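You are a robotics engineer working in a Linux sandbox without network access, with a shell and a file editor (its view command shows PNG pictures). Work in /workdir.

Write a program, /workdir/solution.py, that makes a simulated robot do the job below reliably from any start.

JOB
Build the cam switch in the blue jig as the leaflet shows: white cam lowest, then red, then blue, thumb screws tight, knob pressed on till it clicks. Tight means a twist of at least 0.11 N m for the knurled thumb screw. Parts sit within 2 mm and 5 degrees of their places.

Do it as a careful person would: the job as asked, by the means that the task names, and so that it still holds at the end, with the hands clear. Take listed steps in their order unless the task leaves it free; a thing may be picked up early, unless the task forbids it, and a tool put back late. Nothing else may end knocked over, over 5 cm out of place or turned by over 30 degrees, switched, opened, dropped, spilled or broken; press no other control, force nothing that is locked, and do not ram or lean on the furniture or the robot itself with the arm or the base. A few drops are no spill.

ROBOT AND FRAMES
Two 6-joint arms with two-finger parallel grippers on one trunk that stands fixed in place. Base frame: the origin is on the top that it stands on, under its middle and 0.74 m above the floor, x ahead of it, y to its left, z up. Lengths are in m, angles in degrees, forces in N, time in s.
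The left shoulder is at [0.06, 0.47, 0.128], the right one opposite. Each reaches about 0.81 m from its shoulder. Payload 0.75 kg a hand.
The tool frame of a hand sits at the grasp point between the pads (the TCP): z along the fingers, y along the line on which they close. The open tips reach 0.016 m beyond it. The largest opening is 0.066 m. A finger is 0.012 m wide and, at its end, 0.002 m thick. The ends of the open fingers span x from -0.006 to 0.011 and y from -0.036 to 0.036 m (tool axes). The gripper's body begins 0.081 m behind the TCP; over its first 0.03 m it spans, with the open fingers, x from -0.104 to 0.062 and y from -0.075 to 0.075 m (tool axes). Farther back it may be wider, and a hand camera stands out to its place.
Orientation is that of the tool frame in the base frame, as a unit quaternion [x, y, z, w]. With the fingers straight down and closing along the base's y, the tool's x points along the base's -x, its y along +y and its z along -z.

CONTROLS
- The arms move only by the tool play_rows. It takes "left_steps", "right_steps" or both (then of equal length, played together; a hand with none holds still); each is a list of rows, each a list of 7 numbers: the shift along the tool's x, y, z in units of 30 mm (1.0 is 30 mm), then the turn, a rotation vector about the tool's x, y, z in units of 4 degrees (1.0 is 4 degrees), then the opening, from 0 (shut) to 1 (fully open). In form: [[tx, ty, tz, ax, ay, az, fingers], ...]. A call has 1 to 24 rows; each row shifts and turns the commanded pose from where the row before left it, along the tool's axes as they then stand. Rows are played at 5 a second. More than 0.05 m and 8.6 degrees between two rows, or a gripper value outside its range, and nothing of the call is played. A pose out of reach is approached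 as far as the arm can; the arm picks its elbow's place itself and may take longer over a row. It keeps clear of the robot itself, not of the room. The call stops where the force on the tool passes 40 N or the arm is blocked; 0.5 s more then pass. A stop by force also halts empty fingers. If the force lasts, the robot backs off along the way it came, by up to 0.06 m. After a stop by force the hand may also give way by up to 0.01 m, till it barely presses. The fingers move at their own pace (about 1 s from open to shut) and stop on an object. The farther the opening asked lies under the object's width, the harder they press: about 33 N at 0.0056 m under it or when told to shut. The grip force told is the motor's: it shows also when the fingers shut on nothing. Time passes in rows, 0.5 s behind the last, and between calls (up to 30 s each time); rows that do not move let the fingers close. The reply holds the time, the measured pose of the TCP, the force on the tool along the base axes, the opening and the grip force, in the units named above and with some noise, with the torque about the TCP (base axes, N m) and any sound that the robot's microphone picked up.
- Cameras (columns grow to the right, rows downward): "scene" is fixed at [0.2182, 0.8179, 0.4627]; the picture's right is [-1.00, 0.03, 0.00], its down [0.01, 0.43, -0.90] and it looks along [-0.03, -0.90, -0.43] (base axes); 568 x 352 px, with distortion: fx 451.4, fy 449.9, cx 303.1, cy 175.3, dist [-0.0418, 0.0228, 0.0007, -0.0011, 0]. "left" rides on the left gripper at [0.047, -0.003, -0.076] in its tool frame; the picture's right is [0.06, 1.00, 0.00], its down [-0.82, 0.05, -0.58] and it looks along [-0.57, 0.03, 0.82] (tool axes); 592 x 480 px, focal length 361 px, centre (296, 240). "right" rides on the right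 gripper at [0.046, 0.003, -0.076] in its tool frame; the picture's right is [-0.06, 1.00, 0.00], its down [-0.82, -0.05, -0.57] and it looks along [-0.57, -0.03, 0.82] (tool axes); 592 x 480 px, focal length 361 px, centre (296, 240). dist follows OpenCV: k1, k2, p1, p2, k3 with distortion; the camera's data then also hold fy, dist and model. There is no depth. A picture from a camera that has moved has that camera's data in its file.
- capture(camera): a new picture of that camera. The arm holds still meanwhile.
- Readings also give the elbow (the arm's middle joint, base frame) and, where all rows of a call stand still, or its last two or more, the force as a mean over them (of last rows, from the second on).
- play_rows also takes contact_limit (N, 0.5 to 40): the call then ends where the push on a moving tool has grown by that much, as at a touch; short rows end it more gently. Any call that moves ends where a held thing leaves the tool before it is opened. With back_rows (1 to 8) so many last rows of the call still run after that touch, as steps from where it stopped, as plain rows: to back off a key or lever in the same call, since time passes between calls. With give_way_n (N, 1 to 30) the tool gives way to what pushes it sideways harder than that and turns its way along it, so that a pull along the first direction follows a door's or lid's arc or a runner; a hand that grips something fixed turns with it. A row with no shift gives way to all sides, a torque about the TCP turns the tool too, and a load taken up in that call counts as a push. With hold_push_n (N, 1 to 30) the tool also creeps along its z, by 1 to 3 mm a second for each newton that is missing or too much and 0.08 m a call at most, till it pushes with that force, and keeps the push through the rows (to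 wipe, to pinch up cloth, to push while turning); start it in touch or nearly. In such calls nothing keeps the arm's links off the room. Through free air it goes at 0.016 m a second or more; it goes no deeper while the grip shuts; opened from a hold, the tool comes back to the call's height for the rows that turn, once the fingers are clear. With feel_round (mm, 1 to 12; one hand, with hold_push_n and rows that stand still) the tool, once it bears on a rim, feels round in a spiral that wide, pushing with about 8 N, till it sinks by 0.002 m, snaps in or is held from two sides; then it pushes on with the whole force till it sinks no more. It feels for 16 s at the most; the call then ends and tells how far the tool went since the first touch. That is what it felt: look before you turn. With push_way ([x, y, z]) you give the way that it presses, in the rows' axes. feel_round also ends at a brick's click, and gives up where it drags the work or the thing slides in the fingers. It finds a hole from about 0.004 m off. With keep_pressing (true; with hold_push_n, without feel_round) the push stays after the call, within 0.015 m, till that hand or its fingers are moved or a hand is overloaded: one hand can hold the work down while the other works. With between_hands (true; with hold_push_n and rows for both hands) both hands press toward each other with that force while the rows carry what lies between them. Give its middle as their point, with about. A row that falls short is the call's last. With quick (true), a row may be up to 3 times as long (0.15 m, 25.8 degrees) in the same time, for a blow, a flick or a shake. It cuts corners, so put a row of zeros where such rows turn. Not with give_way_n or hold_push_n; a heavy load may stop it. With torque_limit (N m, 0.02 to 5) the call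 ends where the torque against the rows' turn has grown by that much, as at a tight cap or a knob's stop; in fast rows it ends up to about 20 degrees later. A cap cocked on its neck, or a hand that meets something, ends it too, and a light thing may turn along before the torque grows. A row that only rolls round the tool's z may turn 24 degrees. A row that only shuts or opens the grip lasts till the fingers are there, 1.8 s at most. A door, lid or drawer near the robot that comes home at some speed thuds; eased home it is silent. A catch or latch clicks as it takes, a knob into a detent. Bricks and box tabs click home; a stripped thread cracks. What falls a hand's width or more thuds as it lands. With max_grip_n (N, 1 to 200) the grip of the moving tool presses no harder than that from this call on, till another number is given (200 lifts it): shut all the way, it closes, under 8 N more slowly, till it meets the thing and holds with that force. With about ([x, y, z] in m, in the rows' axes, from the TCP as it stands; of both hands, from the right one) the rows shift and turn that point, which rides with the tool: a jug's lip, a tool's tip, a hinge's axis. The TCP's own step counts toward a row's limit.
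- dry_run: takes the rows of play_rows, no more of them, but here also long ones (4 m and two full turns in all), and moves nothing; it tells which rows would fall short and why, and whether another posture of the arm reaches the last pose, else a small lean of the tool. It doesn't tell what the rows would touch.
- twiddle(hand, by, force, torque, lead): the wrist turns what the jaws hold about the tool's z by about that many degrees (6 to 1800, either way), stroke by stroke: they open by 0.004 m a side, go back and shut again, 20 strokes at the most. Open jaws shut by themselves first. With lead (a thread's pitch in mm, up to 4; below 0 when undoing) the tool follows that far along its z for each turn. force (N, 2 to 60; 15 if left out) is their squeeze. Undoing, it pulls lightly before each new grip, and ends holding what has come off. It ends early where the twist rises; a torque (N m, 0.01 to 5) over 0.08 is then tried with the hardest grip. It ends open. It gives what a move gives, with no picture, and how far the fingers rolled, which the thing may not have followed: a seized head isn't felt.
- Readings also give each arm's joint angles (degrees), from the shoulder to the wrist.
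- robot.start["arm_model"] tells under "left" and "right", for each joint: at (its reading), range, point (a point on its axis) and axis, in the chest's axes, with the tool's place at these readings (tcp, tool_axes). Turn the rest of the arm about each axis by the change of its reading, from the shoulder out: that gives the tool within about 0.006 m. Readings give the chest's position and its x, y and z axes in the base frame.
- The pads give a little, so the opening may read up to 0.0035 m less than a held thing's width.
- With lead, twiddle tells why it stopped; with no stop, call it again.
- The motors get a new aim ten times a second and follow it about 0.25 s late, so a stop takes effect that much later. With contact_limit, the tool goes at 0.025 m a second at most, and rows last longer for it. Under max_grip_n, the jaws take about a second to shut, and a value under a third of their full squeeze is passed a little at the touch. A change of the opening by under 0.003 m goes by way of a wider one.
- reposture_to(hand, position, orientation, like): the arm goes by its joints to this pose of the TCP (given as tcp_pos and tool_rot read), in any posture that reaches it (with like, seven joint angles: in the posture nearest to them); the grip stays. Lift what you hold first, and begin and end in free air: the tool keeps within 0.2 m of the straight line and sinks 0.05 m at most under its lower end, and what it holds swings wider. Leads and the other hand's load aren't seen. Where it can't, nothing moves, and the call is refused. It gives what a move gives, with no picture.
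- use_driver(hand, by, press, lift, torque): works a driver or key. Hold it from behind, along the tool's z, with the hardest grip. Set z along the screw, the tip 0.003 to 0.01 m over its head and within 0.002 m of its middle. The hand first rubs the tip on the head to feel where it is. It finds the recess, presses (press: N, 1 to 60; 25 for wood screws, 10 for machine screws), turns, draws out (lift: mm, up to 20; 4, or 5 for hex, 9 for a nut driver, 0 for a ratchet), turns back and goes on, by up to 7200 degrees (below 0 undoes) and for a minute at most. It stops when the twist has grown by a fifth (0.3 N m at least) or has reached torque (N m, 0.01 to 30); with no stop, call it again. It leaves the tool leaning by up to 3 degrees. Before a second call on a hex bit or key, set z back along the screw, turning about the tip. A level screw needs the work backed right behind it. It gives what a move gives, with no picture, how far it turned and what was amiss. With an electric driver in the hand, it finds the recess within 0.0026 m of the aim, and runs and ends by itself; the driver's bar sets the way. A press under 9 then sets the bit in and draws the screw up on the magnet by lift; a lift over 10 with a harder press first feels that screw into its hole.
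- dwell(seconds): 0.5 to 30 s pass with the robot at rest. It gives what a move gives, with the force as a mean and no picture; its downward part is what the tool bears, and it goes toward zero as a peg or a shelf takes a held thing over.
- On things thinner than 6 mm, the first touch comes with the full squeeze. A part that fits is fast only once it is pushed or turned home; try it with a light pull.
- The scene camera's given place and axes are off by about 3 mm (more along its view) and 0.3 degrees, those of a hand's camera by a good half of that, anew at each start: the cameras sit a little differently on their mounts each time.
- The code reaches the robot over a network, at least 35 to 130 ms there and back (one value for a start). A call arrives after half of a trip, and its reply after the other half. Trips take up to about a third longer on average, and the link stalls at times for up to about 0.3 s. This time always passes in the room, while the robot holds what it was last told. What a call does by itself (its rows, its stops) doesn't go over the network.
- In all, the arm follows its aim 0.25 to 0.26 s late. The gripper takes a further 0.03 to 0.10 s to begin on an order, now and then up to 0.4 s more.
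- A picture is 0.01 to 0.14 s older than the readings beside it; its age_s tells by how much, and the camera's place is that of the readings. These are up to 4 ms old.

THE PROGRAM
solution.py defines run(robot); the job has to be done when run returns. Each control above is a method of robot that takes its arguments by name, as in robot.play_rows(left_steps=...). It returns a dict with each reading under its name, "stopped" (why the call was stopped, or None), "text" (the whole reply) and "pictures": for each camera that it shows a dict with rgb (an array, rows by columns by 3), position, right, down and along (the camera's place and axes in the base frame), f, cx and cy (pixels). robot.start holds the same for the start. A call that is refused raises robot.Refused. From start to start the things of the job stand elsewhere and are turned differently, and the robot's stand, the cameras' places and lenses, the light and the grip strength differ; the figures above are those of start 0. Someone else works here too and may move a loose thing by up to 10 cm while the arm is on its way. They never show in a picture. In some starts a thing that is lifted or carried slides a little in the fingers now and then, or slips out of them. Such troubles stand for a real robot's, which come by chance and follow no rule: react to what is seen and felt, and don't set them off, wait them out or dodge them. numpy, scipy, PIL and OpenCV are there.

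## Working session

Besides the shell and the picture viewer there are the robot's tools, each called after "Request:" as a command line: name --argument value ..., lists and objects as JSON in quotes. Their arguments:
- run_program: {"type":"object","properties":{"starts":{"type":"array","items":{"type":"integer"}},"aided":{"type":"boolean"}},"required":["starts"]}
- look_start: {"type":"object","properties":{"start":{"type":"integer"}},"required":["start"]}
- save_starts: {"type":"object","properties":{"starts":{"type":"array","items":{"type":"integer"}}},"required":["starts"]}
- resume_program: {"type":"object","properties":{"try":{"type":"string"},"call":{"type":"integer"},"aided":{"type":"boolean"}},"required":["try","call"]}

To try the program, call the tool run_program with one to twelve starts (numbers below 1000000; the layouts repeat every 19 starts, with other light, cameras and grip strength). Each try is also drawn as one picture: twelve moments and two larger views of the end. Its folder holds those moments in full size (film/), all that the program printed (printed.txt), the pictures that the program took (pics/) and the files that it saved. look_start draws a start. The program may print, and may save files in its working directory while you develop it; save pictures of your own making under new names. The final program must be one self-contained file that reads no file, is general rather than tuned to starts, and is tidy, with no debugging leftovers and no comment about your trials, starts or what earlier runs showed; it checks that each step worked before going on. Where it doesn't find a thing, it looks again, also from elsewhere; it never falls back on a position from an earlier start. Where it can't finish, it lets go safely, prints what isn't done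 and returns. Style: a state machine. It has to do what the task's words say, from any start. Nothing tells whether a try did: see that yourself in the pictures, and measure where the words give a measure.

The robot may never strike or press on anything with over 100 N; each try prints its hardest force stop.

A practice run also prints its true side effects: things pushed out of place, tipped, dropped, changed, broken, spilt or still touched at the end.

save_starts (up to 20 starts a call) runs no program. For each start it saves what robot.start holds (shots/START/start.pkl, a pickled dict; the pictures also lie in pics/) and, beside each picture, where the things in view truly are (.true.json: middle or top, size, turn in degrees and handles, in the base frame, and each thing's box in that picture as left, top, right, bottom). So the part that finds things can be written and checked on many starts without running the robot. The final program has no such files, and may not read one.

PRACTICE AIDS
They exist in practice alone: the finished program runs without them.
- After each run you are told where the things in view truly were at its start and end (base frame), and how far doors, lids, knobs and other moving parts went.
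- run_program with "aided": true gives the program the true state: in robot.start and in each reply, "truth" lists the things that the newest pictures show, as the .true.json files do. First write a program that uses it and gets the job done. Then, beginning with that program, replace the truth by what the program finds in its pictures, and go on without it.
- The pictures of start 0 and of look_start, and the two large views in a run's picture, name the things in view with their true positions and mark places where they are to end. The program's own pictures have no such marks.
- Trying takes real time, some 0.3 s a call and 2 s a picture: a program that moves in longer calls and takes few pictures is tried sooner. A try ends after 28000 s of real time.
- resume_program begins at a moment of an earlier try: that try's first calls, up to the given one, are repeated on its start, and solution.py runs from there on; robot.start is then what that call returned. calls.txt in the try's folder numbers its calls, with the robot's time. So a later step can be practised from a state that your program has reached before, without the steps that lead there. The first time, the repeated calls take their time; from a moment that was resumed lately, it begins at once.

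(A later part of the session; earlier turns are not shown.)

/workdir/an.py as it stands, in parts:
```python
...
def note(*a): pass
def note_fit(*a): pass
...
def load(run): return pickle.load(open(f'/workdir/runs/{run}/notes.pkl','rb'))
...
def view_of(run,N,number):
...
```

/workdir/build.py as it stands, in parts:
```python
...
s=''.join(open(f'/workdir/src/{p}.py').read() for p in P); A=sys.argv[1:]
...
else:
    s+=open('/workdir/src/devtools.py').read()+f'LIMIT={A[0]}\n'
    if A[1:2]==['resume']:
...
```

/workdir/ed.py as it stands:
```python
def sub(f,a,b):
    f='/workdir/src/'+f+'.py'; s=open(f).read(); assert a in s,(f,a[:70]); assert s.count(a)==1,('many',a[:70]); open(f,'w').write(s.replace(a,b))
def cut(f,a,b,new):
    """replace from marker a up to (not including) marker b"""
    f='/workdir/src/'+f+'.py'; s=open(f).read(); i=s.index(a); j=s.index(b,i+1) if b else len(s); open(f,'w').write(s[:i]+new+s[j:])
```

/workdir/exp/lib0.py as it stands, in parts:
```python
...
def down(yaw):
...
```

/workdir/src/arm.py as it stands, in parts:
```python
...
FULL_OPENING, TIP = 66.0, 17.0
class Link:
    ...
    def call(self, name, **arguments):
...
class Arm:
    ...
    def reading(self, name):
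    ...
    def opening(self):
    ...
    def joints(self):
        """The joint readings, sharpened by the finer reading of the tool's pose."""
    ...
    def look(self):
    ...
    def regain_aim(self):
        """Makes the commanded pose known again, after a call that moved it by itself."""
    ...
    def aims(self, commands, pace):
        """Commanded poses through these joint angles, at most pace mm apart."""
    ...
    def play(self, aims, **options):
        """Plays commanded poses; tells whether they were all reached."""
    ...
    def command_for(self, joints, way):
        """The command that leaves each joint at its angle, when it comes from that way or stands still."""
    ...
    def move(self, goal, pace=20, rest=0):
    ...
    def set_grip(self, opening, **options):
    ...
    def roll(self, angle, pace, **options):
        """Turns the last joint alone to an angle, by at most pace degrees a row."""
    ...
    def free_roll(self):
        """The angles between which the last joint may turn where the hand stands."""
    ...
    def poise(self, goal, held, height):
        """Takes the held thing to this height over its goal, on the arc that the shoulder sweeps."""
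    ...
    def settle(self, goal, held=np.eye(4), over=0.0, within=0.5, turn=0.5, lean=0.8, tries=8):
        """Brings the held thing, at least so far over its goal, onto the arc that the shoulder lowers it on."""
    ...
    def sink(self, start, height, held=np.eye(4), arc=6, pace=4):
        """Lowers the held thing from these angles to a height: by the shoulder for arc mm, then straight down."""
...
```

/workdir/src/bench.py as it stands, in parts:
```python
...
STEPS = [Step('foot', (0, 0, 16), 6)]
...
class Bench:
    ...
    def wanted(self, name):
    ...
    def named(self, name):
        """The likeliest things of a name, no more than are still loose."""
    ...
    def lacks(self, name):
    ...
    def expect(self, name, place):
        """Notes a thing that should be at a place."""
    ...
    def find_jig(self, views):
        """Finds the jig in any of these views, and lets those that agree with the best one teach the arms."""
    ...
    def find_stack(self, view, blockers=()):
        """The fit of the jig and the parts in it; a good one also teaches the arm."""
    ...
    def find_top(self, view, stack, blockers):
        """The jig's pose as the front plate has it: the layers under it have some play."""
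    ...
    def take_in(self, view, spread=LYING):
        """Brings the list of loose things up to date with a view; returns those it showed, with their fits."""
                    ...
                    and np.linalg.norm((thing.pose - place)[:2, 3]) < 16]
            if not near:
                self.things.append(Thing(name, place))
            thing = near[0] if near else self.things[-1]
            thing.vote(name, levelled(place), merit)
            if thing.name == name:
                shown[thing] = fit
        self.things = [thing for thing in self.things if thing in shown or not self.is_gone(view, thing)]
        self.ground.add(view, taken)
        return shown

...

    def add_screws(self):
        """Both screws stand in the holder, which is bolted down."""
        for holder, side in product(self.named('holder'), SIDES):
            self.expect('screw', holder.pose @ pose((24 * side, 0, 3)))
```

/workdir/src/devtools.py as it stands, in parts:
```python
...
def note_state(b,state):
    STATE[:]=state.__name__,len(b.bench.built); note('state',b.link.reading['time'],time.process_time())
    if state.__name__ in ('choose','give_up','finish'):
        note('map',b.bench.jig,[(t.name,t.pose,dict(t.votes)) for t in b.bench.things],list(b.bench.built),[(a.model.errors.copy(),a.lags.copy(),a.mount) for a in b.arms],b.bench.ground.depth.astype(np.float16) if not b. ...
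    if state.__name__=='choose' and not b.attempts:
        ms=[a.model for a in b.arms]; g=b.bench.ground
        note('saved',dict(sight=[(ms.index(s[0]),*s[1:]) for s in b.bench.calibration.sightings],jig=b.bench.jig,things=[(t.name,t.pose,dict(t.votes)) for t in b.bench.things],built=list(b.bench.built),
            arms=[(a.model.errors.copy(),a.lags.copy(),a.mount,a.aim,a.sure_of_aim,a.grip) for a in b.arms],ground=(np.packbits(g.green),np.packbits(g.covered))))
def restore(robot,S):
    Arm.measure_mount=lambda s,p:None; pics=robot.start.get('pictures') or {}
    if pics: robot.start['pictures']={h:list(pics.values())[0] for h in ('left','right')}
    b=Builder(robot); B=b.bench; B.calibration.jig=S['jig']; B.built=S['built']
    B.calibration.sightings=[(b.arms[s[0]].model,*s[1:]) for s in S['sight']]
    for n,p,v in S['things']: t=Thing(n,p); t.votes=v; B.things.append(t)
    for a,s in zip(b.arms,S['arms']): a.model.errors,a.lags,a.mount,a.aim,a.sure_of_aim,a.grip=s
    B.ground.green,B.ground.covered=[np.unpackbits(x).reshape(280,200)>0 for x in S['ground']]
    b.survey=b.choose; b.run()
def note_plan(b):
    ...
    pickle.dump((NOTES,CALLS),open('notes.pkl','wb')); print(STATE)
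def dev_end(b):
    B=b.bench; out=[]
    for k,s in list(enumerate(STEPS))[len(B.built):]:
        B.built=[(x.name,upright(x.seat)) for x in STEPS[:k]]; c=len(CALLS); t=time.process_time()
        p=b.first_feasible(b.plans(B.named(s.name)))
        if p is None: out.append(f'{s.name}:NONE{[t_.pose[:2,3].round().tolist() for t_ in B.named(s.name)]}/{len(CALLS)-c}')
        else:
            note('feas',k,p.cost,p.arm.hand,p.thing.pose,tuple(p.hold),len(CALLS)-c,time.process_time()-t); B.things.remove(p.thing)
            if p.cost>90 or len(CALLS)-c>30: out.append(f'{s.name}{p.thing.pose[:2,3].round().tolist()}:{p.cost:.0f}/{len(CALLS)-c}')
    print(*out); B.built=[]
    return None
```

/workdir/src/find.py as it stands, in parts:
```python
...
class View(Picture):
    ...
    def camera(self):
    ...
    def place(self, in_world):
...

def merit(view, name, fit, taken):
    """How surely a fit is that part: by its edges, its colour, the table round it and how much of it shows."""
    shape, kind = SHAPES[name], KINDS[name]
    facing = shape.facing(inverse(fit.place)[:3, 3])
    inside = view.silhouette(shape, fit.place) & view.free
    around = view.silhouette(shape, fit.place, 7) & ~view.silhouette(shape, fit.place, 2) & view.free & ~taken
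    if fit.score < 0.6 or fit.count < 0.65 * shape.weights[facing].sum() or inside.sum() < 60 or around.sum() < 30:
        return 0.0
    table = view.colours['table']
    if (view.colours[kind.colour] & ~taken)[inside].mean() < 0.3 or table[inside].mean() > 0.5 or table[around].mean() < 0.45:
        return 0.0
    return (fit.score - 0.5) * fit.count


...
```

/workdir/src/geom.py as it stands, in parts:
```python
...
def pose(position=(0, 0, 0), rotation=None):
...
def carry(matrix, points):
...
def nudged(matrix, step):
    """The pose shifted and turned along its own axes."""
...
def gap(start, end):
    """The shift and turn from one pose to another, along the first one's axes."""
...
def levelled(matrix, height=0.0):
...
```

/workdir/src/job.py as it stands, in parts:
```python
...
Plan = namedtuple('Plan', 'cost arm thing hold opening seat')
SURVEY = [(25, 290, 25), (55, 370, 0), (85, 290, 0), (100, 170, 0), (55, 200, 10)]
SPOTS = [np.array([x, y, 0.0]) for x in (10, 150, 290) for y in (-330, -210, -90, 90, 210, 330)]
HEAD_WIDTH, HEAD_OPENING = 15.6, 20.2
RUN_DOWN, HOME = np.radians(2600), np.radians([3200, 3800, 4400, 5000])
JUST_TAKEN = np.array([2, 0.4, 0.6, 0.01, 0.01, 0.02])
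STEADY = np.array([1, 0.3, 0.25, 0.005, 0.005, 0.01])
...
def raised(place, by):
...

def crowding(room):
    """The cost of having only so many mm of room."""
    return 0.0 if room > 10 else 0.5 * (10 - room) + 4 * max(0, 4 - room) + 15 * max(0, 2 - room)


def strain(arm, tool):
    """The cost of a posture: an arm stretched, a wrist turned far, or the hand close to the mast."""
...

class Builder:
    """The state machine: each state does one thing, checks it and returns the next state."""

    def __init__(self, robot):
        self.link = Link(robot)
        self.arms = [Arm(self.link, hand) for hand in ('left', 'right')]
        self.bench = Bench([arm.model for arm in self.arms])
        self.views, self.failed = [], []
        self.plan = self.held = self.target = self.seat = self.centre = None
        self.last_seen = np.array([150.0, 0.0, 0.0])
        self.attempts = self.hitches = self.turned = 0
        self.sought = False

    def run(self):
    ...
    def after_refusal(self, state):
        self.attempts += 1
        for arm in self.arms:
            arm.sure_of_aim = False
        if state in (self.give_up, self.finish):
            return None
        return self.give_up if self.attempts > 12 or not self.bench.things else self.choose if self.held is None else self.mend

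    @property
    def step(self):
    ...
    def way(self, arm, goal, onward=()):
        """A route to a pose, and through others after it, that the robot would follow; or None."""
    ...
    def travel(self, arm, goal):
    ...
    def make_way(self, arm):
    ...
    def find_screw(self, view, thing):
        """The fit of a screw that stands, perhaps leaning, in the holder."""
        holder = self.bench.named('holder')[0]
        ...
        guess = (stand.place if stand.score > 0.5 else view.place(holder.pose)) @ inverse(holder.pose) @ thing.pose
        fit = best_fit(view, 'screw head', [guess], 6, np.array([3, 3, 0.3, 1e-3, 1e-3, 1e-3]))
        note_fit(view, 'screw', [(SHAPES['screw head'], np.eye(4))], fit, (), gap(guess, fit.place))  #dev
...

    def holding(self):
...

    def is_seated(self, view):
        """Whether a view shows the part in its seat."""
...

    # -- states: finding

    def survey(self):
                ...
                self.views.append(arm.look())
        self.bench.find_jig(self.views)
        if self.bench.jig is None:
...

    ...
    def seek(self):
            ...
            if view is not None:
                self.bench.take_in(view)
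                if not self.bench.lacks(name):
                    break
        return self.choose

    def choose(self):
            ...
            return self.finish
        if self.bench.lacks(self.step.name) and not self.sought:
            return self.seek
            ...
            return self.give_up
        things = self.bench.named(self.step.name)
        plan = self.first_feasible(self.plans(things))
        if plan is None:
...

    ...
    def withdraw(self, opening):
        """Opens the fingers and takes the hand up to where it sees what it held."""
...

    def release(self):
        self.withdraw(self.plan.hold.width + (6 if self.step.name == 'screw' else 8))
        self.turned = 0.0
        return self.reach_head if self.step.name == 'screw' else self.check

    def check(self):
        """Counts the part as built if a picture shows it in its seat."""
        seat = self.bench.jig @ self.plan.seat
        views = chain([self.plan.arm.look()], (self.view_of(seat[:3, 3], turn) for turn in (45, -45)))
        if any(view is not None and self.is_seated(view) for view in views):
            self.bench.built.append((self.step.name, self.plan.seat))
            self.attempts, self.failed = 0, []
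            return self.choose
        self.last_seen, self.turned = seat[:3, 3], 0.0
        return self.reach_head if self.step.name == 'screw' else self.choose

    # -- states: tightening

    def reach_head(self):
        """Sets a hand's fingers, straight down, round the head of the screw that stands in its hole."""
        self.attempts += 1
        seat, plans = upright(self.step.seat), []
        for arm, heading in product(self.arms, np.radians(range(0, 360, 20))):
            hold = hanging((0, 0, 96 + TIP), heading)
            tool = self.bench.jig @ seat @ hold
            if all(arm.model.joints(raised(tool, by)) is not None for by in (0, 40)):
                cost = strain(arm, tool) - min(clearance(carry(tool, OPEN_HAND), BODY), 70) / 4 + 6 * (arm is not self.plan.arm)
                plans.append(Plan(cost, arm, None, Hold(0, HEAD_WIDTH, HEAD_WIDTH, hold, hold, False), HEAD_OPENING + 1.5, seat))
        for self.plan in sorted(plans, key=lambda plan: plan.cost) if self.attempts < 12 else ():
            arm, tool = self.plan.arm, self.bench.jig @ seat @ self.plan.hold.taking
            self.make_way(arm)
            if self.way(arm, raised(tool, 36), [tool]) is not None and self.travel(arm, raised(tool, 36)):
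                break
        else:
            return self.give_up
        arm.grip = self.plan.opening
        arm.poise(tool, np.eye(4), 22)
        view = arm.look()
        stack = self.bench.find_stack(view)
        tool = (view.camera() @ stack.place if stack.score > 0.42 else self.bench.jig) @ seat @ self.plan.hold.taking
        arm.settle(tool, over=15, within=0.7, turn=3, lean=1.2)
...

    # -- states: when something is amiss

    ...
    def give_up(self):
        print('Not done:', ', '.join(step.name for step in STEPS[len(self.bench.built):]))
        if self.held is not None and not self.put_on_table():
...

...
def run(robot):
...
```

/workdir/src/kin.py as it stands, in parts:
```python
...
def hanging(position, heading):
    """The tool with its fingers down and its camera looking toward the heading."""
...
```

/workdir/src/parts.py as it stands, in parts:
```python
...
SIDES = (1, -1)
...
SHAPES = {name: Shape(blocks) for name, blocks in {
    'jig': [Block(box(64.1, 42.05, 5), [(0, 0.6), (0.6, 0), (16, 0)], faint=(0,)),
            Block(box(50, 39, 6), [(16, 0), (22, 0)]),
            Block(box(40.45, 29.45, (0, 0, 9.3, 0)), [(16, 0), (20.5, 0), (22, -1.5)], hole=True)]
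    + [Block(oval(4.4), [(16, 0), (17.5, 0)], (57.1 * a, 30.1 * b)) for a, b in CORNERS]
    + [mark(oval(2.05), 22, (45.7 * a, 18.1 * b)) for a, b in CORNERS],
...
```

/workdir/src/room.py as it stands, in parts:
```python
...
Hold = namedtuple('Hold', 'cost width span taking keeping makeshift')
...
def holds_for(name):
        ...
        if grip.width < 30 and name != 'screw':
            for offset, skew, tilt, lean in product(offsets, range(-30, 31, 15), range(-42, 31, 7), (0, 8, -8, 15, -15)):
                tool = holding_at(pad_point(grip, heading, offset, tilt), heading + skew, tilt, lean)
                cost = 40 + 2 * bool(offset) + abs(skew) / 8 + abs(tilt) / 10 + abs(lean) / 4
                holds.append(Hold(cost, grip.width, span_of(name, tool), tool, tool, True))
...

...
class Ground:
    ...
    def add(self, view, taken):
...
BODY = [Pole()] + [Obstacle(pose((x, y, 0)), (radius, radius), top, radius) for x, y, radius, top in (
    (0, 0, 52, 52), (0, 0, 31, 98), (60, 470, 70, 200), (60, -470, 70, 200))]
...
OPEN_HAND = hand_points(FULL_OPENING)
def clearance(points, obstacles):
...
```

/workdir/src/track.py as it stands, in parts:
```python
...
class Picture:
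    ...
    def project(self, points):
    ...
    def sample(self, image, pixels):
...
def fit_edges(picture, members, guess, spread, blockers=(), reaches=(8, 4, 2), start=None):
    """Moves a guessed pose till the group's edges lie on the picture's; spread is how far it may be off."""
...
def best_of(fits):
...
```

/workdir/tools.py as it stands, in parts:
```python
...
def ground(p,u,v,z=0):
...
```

```bash
cd /workdir; export OMP_NUM_THREADS=1; cp -r src src_022; cat > _e.py <<'E'
from ed import *
# survey
cut('job','        for arm in self.arms:\n            arm.regain_aim()\n            for angle','        self.bench.find_jig(self.views)','''        for arm in self.arms:
            arm.regain_aim()
            arm.move(lookout(arm, *SURVEY[0]), 45)
        for arm, station in product(self.arms, SURVEY):
            arm.move(lookout(arm, *station), 45, 1)
            self.views.append(arm.look())
''')
sub('job','def crowding(room):','''def lookout(arm, angle, reach, turn):
    """From where a hand looks over the table, so many degrees inward and mm away from its shoulder."""
    heading = -arm.side * np.radians(angle)
    position = arm.model.shoulder * (1, 1, 0) + (reach * np.cos(heading), reach * np.sin(heading), 190)
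    return nudged(hanging(position, heading - arm.side * np.radians(turn)), [0, 0, 0, 0, 0.21, 0])


def crowding(room):''')
# screws follow the holder
cut('bench','    def add_screws(self):',None,'''    def holes(self):
        """Where the screws stand in the holder, which is bolted down."""
        return [holder.pose @ pose((24 * side, 0, 3)) for holder, side in product(self.named('holder'), SIDES)]

    def add_screws(self):
        self.things = [thing for thing in self.things if thing.name != 'screw']
        for hole in self.holes():
            self.expect('screw', hole)
''')
sub('bench','''        self.ground.add(view, taken)
        return shown''','''        for thing in self.things:
            if thing.name == 'screw':
                thing.pose = min(self.holes(), key=lambda hole: math.dist(hole[:3, 3], thing.pose[:3, 3]), default=thing.pose)
        self.ground.add(view, taken)
        return shown''')
sub('job',"[guess], 6, np.array([3, 3, 0.3,","[guess], 8, np.array([3, 3, 0.3,")
sub('job','''                self.bench.take_in(view)
                if not self.bench.lacks(name):''','''                self.bench.take_in(view)
                if name == 'screw':
                    self.bench.add_screws()
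                if not self.bench.lacks(name):''')
# makeshift skew
sub('room','''            for offset, skew, tilt, lean in product(offsets, range(-30, 31, 15), range(-42, 31, 7), (0, 8, -8, 15, -15)):''','''            skews = np.linspace(-1, 1, 5) * (grip.skew + 15)
            for offset, skew, tilt, lean in product(offsets, skews, range(-42, 31, 7), (0, 8, -8, 15, -15)):''')
sub('room','abs(skew) / 8 + abs(tilt) / 10','4 * abs(skew) / skews[-1] + abs(tilt) / 10')
# phantoms
sub('find','def merit(view, name, fit, taken):','''def shows_copper(view, place):
    """Whether a bridge's copper top shows where this pose has it."""
    pixels = view.project(carry(place, list(product(np.linspace(-2.8, 2.8, 7), np.linspace(-5, 5, 9), [12.8]))))
    return view.sample((view.colours['copper'] | view.colours['glare']).astype(np.float32), pixels).mean() > 0.7


def merit(view, name, fit, taken):''')
sub('find','''        return 0.0
    return (fit.score - 0.5) * fit.count''','''        return 0.0
    if name == 'bridge' and (not shows_copper(view, fit.place) or fit.score < 0.72 and table[around].mean() < 0.58):
        return 0.0
    return (fit.score - 0.5) * fit.count''')
cut('job','    def is_seated(self, view):','    # -- states: finding','''    def height_in_seat(self, view, name, seat):
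        """How high over its seat a view shows a part; infinite if it does not show it there."""
        members, covering = [(SHAPES[name], np.eye(4))], [(SHAPES[name], view.place(self.bench.jig @ seat))]
        stack = self.bench.find_stack(view, covering)
        if stack.score < 0.42:
            stack.place = view.place(self.bench.jig)
        base = (stack if self.bench.wanted('plate') else self.bench.find_top(view, stack, covering)).place
        guess, lean = base @ seat, 0.002 if name == 'screw' else 0.03
        if name == 'bridge':
            return 0.0 if shows_copper(view, guess) else np.inf
        blockers = [(shape, base @ place) for shape, place in self.bench.members() if np.any(place[:3, 3] != seat[:3, 3])]
        fit = best_of(fit_edges(view, members, guess, np.array([0.5, 0.5, 5, lean, lean, 0.08]), blockers, (5, 3, 2),
                                guess @ pose((0, 0, by))) for by in (0, 3, 6, 10, 14))
        note_fit(view, 'placed', members, fit, blockers, gap(guess, fit.place))  #dev
        return gap(guess, fit.place)[2] - 0.3 if fit.score > 0.42 else np.inf

    def is_seated(self, name, seat, proud=0.0):
        """Whether a part shows in its seat, or at most so far proud of it, from here or from elsewhere."""
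        views = chain([self.plan.arm.look()], (self.view_of((self.bench.jig @ seat)[:3, 3], turn) for turn in (45, -45)))
        return any(view is not None and -3 < self.height_in_seat(view, name, seat) < 3 + proud for view in views)

''')
cut('job','    def release(self):','    # -- states: when something is amiss','''    def release(self):
        self.withdraw(self.plan.hold.width + (6 if self.step.name == 'screw' else 8))
        return self.check

    def check(self):
        """Counts the part as built if a picture shows it in its seat; a screw stands proud till it is turned."""
        name, seat = self.step.name, self.plan.seat
        self.last_seen = (self.bench.jig @ seat)[:3, 3]
        if self.is_seated(name, seat, 6 * (name == 'screw')):
            self.bench.built.append((name, seat))
            self.attempts, self.failed = 0, []
            if name == 'screw':
                self.screws.append(Screw(levelled(seat, seat[2, 3])))
                self.turnings = list(TURNINGS[len(self.screws) - 1])
        return self.choose

    # -- states: tightening

    def reach_head(self):
        """Sets a hand's fingers, straight down, round the head of the screw that is to be turned."""
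        seat, plans = self.screws[self.turnings[0].screw].seat, []
        for arm, heading in product(self.arms, np.radians(range(0, 360, 20))):
            hold = hanging((0, 0, 96 + TIP), heading)
            tool = self.bench.jig @ seat @ hold
            if all(arm.model.joints(raised(tool, by)) is not None for by in (0, 40)):
                cost = strain(arm, tool) - min(clearance(carry(tool, OPEN_HAND), BODY), 70) / 4 + 6 * (arm is not self.plan.arm)
                plans.append(Plan(cost, arm, None, Hold(0, HEAD_WIDTH, HEAD_WIDTH, hold, hold, False), HEAD_OPENING + 1.5, seat))
        for self.plan in sorted(plans, key=lambda plan: plan.cost):
            arm, tool = self.plan.arm, self.bench.jig @ seat @ self.plan.hold.taking
            self.make_way(arm)
            if self.way(arm, raised(tool, 36), [tool]) is not None and self.travel(arm, raised(tool, 36)):
                break
        else:
            return self.give_up
        arm.grip = self.plan.opening
        arm.poise(tool, np.eye(4), 22)
        note_truth(self)  #dev
        view = arm.look()
        stack = self.bench.find_stack(view)
        tool = (view.camera() @ stack.place if stack.score > 0.42 else self.bench.jig) @ seat @ self.plan.hold.taking
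        arm.settle(tool, over=15, within=0.7, turn=3, lean=1.2)
        start = arm.joints()
        for by in (10, 5, 1.5):
            arm.sink(start, tool[2, 3] + by, arc=25)
            if arm.tool()[2, 3] > tool[2, 3] + by + 4.5:
                return self.leave_head
        self.target = pose(tool[:3, 3], arm.tool()[:3, :3])
        self.centre, self.rolls = arm.command_for(arm.model.joints(self.target), np.zeros(6))[:5], arm.free_roll()
        return self.run_down

    def take_head(self, angle, squeeze):
        """Opens the fingers, rolls them back to an angle and shuts them on the head; tells whether they hold it."""
        arm = self.plan.arm
        arm.set_grip(HEAD_OPENING)
        off = (arm.tool() - self.target)[:3, 3]
        if not arm.sure_of_aim:
            arm.regain_aim()
        elif np.linalg.norm(off[:2]) > 1.8 or abs(off[2]) > 2.5:
            self.centre += np.clip(0.4 * (arm.model.joints(self.target) - arm.joints())[:5], -0.003, 0.003)
        arm.play(arm.aims([np.r_[self.centre, arm.joints()[5]]], 5))
        return arm.roll(angle, 23, torque_limit=0.3) and arm.set_grip(0, max_grip_n=squeeze) and self.holding()

    def stroke(self, length, squeeze, pace, torque):
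        """Takes the head and turns it by so many degrees at most; tells whether it resisted, or None if it was not held."""
        arm, screw = self.plan.arm, self.screws[self.turnings[0].screw]
        middle, half = np.mean(self.rolls), min(np.ptp(self.rolls), np.radians(length)) / 2
        if not self.take_head(middle - half, squeeze):
            return None
        before = arm.joints()[5]
        arm.roll(middle + half, pace, torque_limit=torque)
        screw.turned += max(np.degrees(arm.joints()[5] - before), 20)
        note('stroke', arm.reading('gripper_force'), torque, np.degrees(arm.joints()[5] - before), (arm.tool() - self.target)[:3, 3], arm.opening(), arm.reading('wrist_torque')[2], (self.link.reading['stopped'] or '')[30:55], self.turnings[0].screw, screw.turned)  #dev
        return 'torque' in (self.link.reading['stopped'] or '')

    def run_down(self):
        """Turns the screw in with long strokes, till it is near its end."""
        turning = self.turnings[0]
        screw, goal = self.screws[turning.screw], RUN_DOWN if turning.tight else RUN_IN
        while screw.turned < goal - 30:
            if self.stroke(goal - screw.turned, SQUEEZE(self), 18, 0.3) is None:
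                return self.leave_head
        if turning.tight:
            return self.tighten
        self.turnings.pop(0)
        self.attempts = 0
        return self.leave_head

    def tighten(self):
        """Turns the screw home in short, hard strokes, till it is felt to resist and seen to be down."""
        screw = self.screws[self.turnings[0].screw]
        for _ in range(max(3, int((HOME - screw.turned) / 60))):
            if self.stroke(60, 200, 10, 0.3) is None:
                return self.leave_head
        felt = [self.stroke(55, 200, 2.5, TIGHT) for _ in range(2)]
        if not all(felt) and not (any(felt) and self.stroke(55, 200, 2.5, TIGHT)):
            if screw.turned < 2 * HOME:
                return self.tighten
            print('A thumb screw was turned far enough to be tight, but was not felt to resist.')
        self.withdraw(HEAD_OPENING)
        if self.is_seated('screw', screw.seat):
            self.turnings.pop(0)
            self.attempts = 0
        return self.choose

    def leave_head(self):
        self.withdraw(HEAD_OPENING)
        return self.choose

''')
sub('job','''        things = self.bench.named(self.step.name)
        plan =''','''        if self.turnings:
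            return self.reach_head
        things = self.bench.named(self.step.name)
        plan =''')
sub('job',"if self.bench.lacks(self.step.name) and not self.sought:","if self.bench.lacks(self.step.name) and not self.sought and not self.turnings:")
sub('job','RUN_DOWN, HOME = np.radians(2600), np.radians([3200, 3800, 4400, 5000])\n','''RUN_IN, RUN_DOWN, HOME, TIGHT = 1200, 1950, 2800, 0.11
TURNINGS = [[Turning(0, False)], [Turning(1, True), Turning(0, True), Turning(1, True)]]
''')
sub('job',"SURVEY = [","Turning = namedtuple('Turning', 'screw tight')\nSURVEY = [")
sub('job','class Builder:','''class Screw:
    """A thumb screw in its hole, and by how many degrees the fingers have turned it."""

    def __init__(self, seat):
        self.seat, self.turned = seat, 0.0


class Builder:''')
sub('job','''        self.views, self.failed = [], []
        self.plan = self.held = self.target = self.seat = self.centre = None''','''        self.views, self.failed, self.screws, self.turnings = [], [], [], []
        self.plan = self.held = self.target = self.seat = self.centre = self.rolls = None''')
sub('job','self.attempts = self.hitches = self.turned = 0','self.attempts = self.hitches = 0')
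sub('devtools','def dev_end(b):','''def SQUEEZE(b): return 200 if int(b.link.robot.start['left_tcp_pos'][2]*1e4+b.link.robot.start['right_tcp_pos'][1]*1e4+.5)%2 else 18
def note_truth(b):
    if 'truth' in b.link.reading and len(b.screws)==1:
        b.link.call('capture',camera='scene'); note('extra')
        b.link.call('capture',camera=[a for a in b.arms if a is not b.plan.arm][0].hand); note('extra')
def dev_end(b):''')
sub('devtools',"    if state.__name__=='choose' and not b.attempts:","    if state.__name__=='choose' and not b.attempts and not b.turnings:")
sub('devtools',"    b.survey=b.choose; b.run()","    b.screws=[Screw(p) for n,p in B.built if n=='screw']\n    for s in b.screws: s.turned=RUN_IN\n    b.survey=b.choose; b.run()")
E
python _e.py && python build.py 99 && python _p.py 022_start36 022_start23 | head -30; grep -n "def pic_file" -A3 an.py; ls runs/022_start34/pics | head -5
```

```text
2107 lines
022_start36 [109.4 -21.2] [('bridge', [102.0, 91.0], 50), ('bridge', [43.0, 81.0], 110), ('screw', [49.0, 118.0], 90)]
   96 right w24 span27 M close 15 lean 8 tilt -7 room 6.6 strain 4
   97 right w24 span28 M close 15 lean 0 tilt 0 room 4.2 strain 4
   96 right w24 span29 M close 15 lean 15 tilt -7 room 9.1 strain 2
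   98 right w24 span29 M close 15 lean 8 tilt -7 room 4.0 strain 2
   99 right w24 span28 M close 15 lean 8 tilt 0 room 3.9 strain 4
   97 right w24 span32 M close 15 lean 15 tilt -7 room 6.5 strain 0
   99 right w24 span32 M close 15 lean 15 tilt -14 room 8.5 strain 3
   102 right w24 span27 M close 15 lean 15 tilt -7 room 11.2 strain 6
   103 right w24 span28 M close 15 lean 0 tilt -7 room 2.6 strain 2
   104 right w24 span28 M close 7 lean 15 tilt -7 room 4.8 strain 11
   108 right w24 span27 M close 15 lean 15 tilt 0 room 2.4 strain 3
   109 right w24 span30 M close 15 lean 8 tilt -14 room 7.8 strain 14
   109 right w24 span27 M close 7 lean 15 tilt 0 room 3.1 strain 9
   110 right w10 span17 M close 69 lean -15 tilt -7 room 3.0 strain 10
chosen 92 left w24 span0  close 30 lean -15 tilt 0 room 4.6 strain 2
022_start23 [107.2 -21. ] [('deck', [12.0, -143.0], 99), ('bridge', [39.0, 63.0], 81), ('screw', [47.0, 119.0], 90)]
   91 right w24 span27 M close 0 lean 15 tilt 0 room 6.6 strain 3
   92 right w24 span27 M close 7 lean 8 tilt 7 room 4.1 strain 4
   93 right w24 span27 M close 0 lean 15 tilt 7 room 3.8 strain 4
   94 right w24 span26 M close 15 lean 0 tilt 7 room 5.1 strain 6
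   95 left w24 span28 M close 8 lean -15 tilt -14 room 3.7 strain 3
   96 right w24 span26 M close 7 lean 8 tilt 7 room 4.4 strain 3
   96 right w24 span27 M close 15 lean 8 tilt 7 room 4.1 strain 3
   98 right w24 span28 M close 15 lean 0 tilt 7 room 3.5 strain 6
   99 left w24 span29 M close 8 lean -15 tilt -7 room 3.3 strain 3
   99 right w24 span28 M close 15 lean 0 tilt 7 room 5.4 strain 10
   99 right w24 span28 M close 15 lean 8 tilt 7 room 4.1 strain 4
   100 left w24 span27 M close 15 lean 8 tilt 7 room 4.1 strain 10
   100 right w24 span29 M close 7 lean 15 tilt 7 room 3.1 strain 1
12:def pic_file(run,N,number):
13-    fs=sorted((f for f in glob.glob(f'/workdir/runs/{run}/pics/*.png') if not os.path.basename(f).startswith('000')),key=lambda f:int(os.path.basename(f).split('_')[0]))
14-    return fs[[n[2] for n in N if n[3]=='view'].index(number)]
15-def view_of(run,N,number):
000_left.json
000_left.png
000_right.json
000_right.png
000_scene.json
```

```bash
cd /workdir; export OMP_NUM_THREADS=1; cat > _e.py <<'E'
from ed import *
sub('job',"6 * (name == 'screw')","9 * (name == 'screw')")
sub('job',"""        print('Not done:', ', '.join(step.name for step in STEPS[len(self.bench.built):]))""",
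"""        undone = ['tightening the screws'] * bool(self.turnings) + [step.name for step in STEPS[len(self.bench.built):]]
        print('Not done:', ', '.join(undone))""")
E
python _e.py; sed -i "s/if n\[3\]=='view'\].index(number)/if n[3] in('view','extra')].index(number)/" an.py; python build.py 99; cat > _a.py <<'E'
from an import *
for r in sorted(glob.glob(f'runs/022_start*/notes.pkl')):
  N,C=load(r.split('/')[1]); print(r[5:-10],[(n[1],round(n[8],2),int(n[9]),round(n[11][2],1)) for n in N if n[3]=='fit' and n[4]=='placed' and n[1]>=16], max(n[4] for n in N if n[3]=='state'))
E
python _a.py
```

```text
2108 lines
022_start20 [(16, 0.75, 45, np.float64(-0.7)), (17, 0.79, 43, np.float64(-0.9)), (18, 0.89, 184, np.float64(-0.8)), (19, 0.79, 274, np.float64(0.0))] 1589.0
022_start21 [(16, 0.69, 56, np.float64(1.5)), (17, 0.77, 45, np.float64(-0.5)), (18, 0.89, 193, np.float64(-0.5)), (19, 0.79, 274, np.float64(-0.0))] 1414.2
022_start23 [(16, 0.68, 56, np.float64(2.1)), (17, 0.79, 44, np.float64(-1.4)), (18, 0.9, 196, np.float64(-0.4)), (19, 0.76, 277, np.float64(0.3))] 1362.4
022_start24 [(16, 0.67, 56, np.float64(0.0)), (17, 0.79, 43, np.float64(-0.9)), (18, 0.91, 202, np.float64(-0.2)), (19, 0.74, 276, np.float64(-0.2))] 1406.3
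022_start25 [] 1418.8
022_start26 [(16, 0.8, 55, np.float64(2.6)), (17, 0.8, 45, np.float64(-0.2)), (18, 0.91, 193, np.float64(-0.4)), (19, 0.75, 273, np.float64(0.1))] 1397.5
022_start27 [(16, 0.81, 56, np.float64(2.3)), (17, 0.79, 46, np.float64(-0.7)), (18, 0.92, 192, np.float64(-0.2)), (19, 0.85, 275, np.float64(0.4))] 1377.2
022_start30 [(16, 0.7, 45, np.float64(-0.4)), (17, 0.8, 42, np.float64(-2.2)), (18, 0.91, 193, np.float64(-0.3)), (19, 0.74, 277, np.float64(-0.1))] 1402.5
022_start32 [(16, 0.68, 43, np.float64(-0.3)), (17, 0.65, 55, np.float64(1.3)), (18, 0.89, 185, np.float64(-0.3)), (19, 0.85, 260, np.float64(0.5))] 1569.5
022_start34 [(16, 0.8, 56, np.float64(2.0)), (17, 0.8, 46, np.float64(-0.1)), (18, 0.91, 193, np.float64(-0.3)), (19, 0.78, 274, np.float64(0.2))] 1461.5
022_start35 [(16, 0.73, 55, np.float64(1.8)), (17, 0.71, 56, np.float64(0.7)), (18, 0.82, 193, np.float64(-0.5)), (19, 0.71, 275, np.float64(-0.4))] 1655.4
022_start36 [] 866.4
```

```bash
cd /workdir; python - <<'E'
from ed import *
sub('job',"self.is_seated('screw', screw.seat):","self.is_seated('screw', screw.seat, 0.7):")
E
python build.py 99; cp solution.py keep_023.py
```

```text
2108 lines
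```

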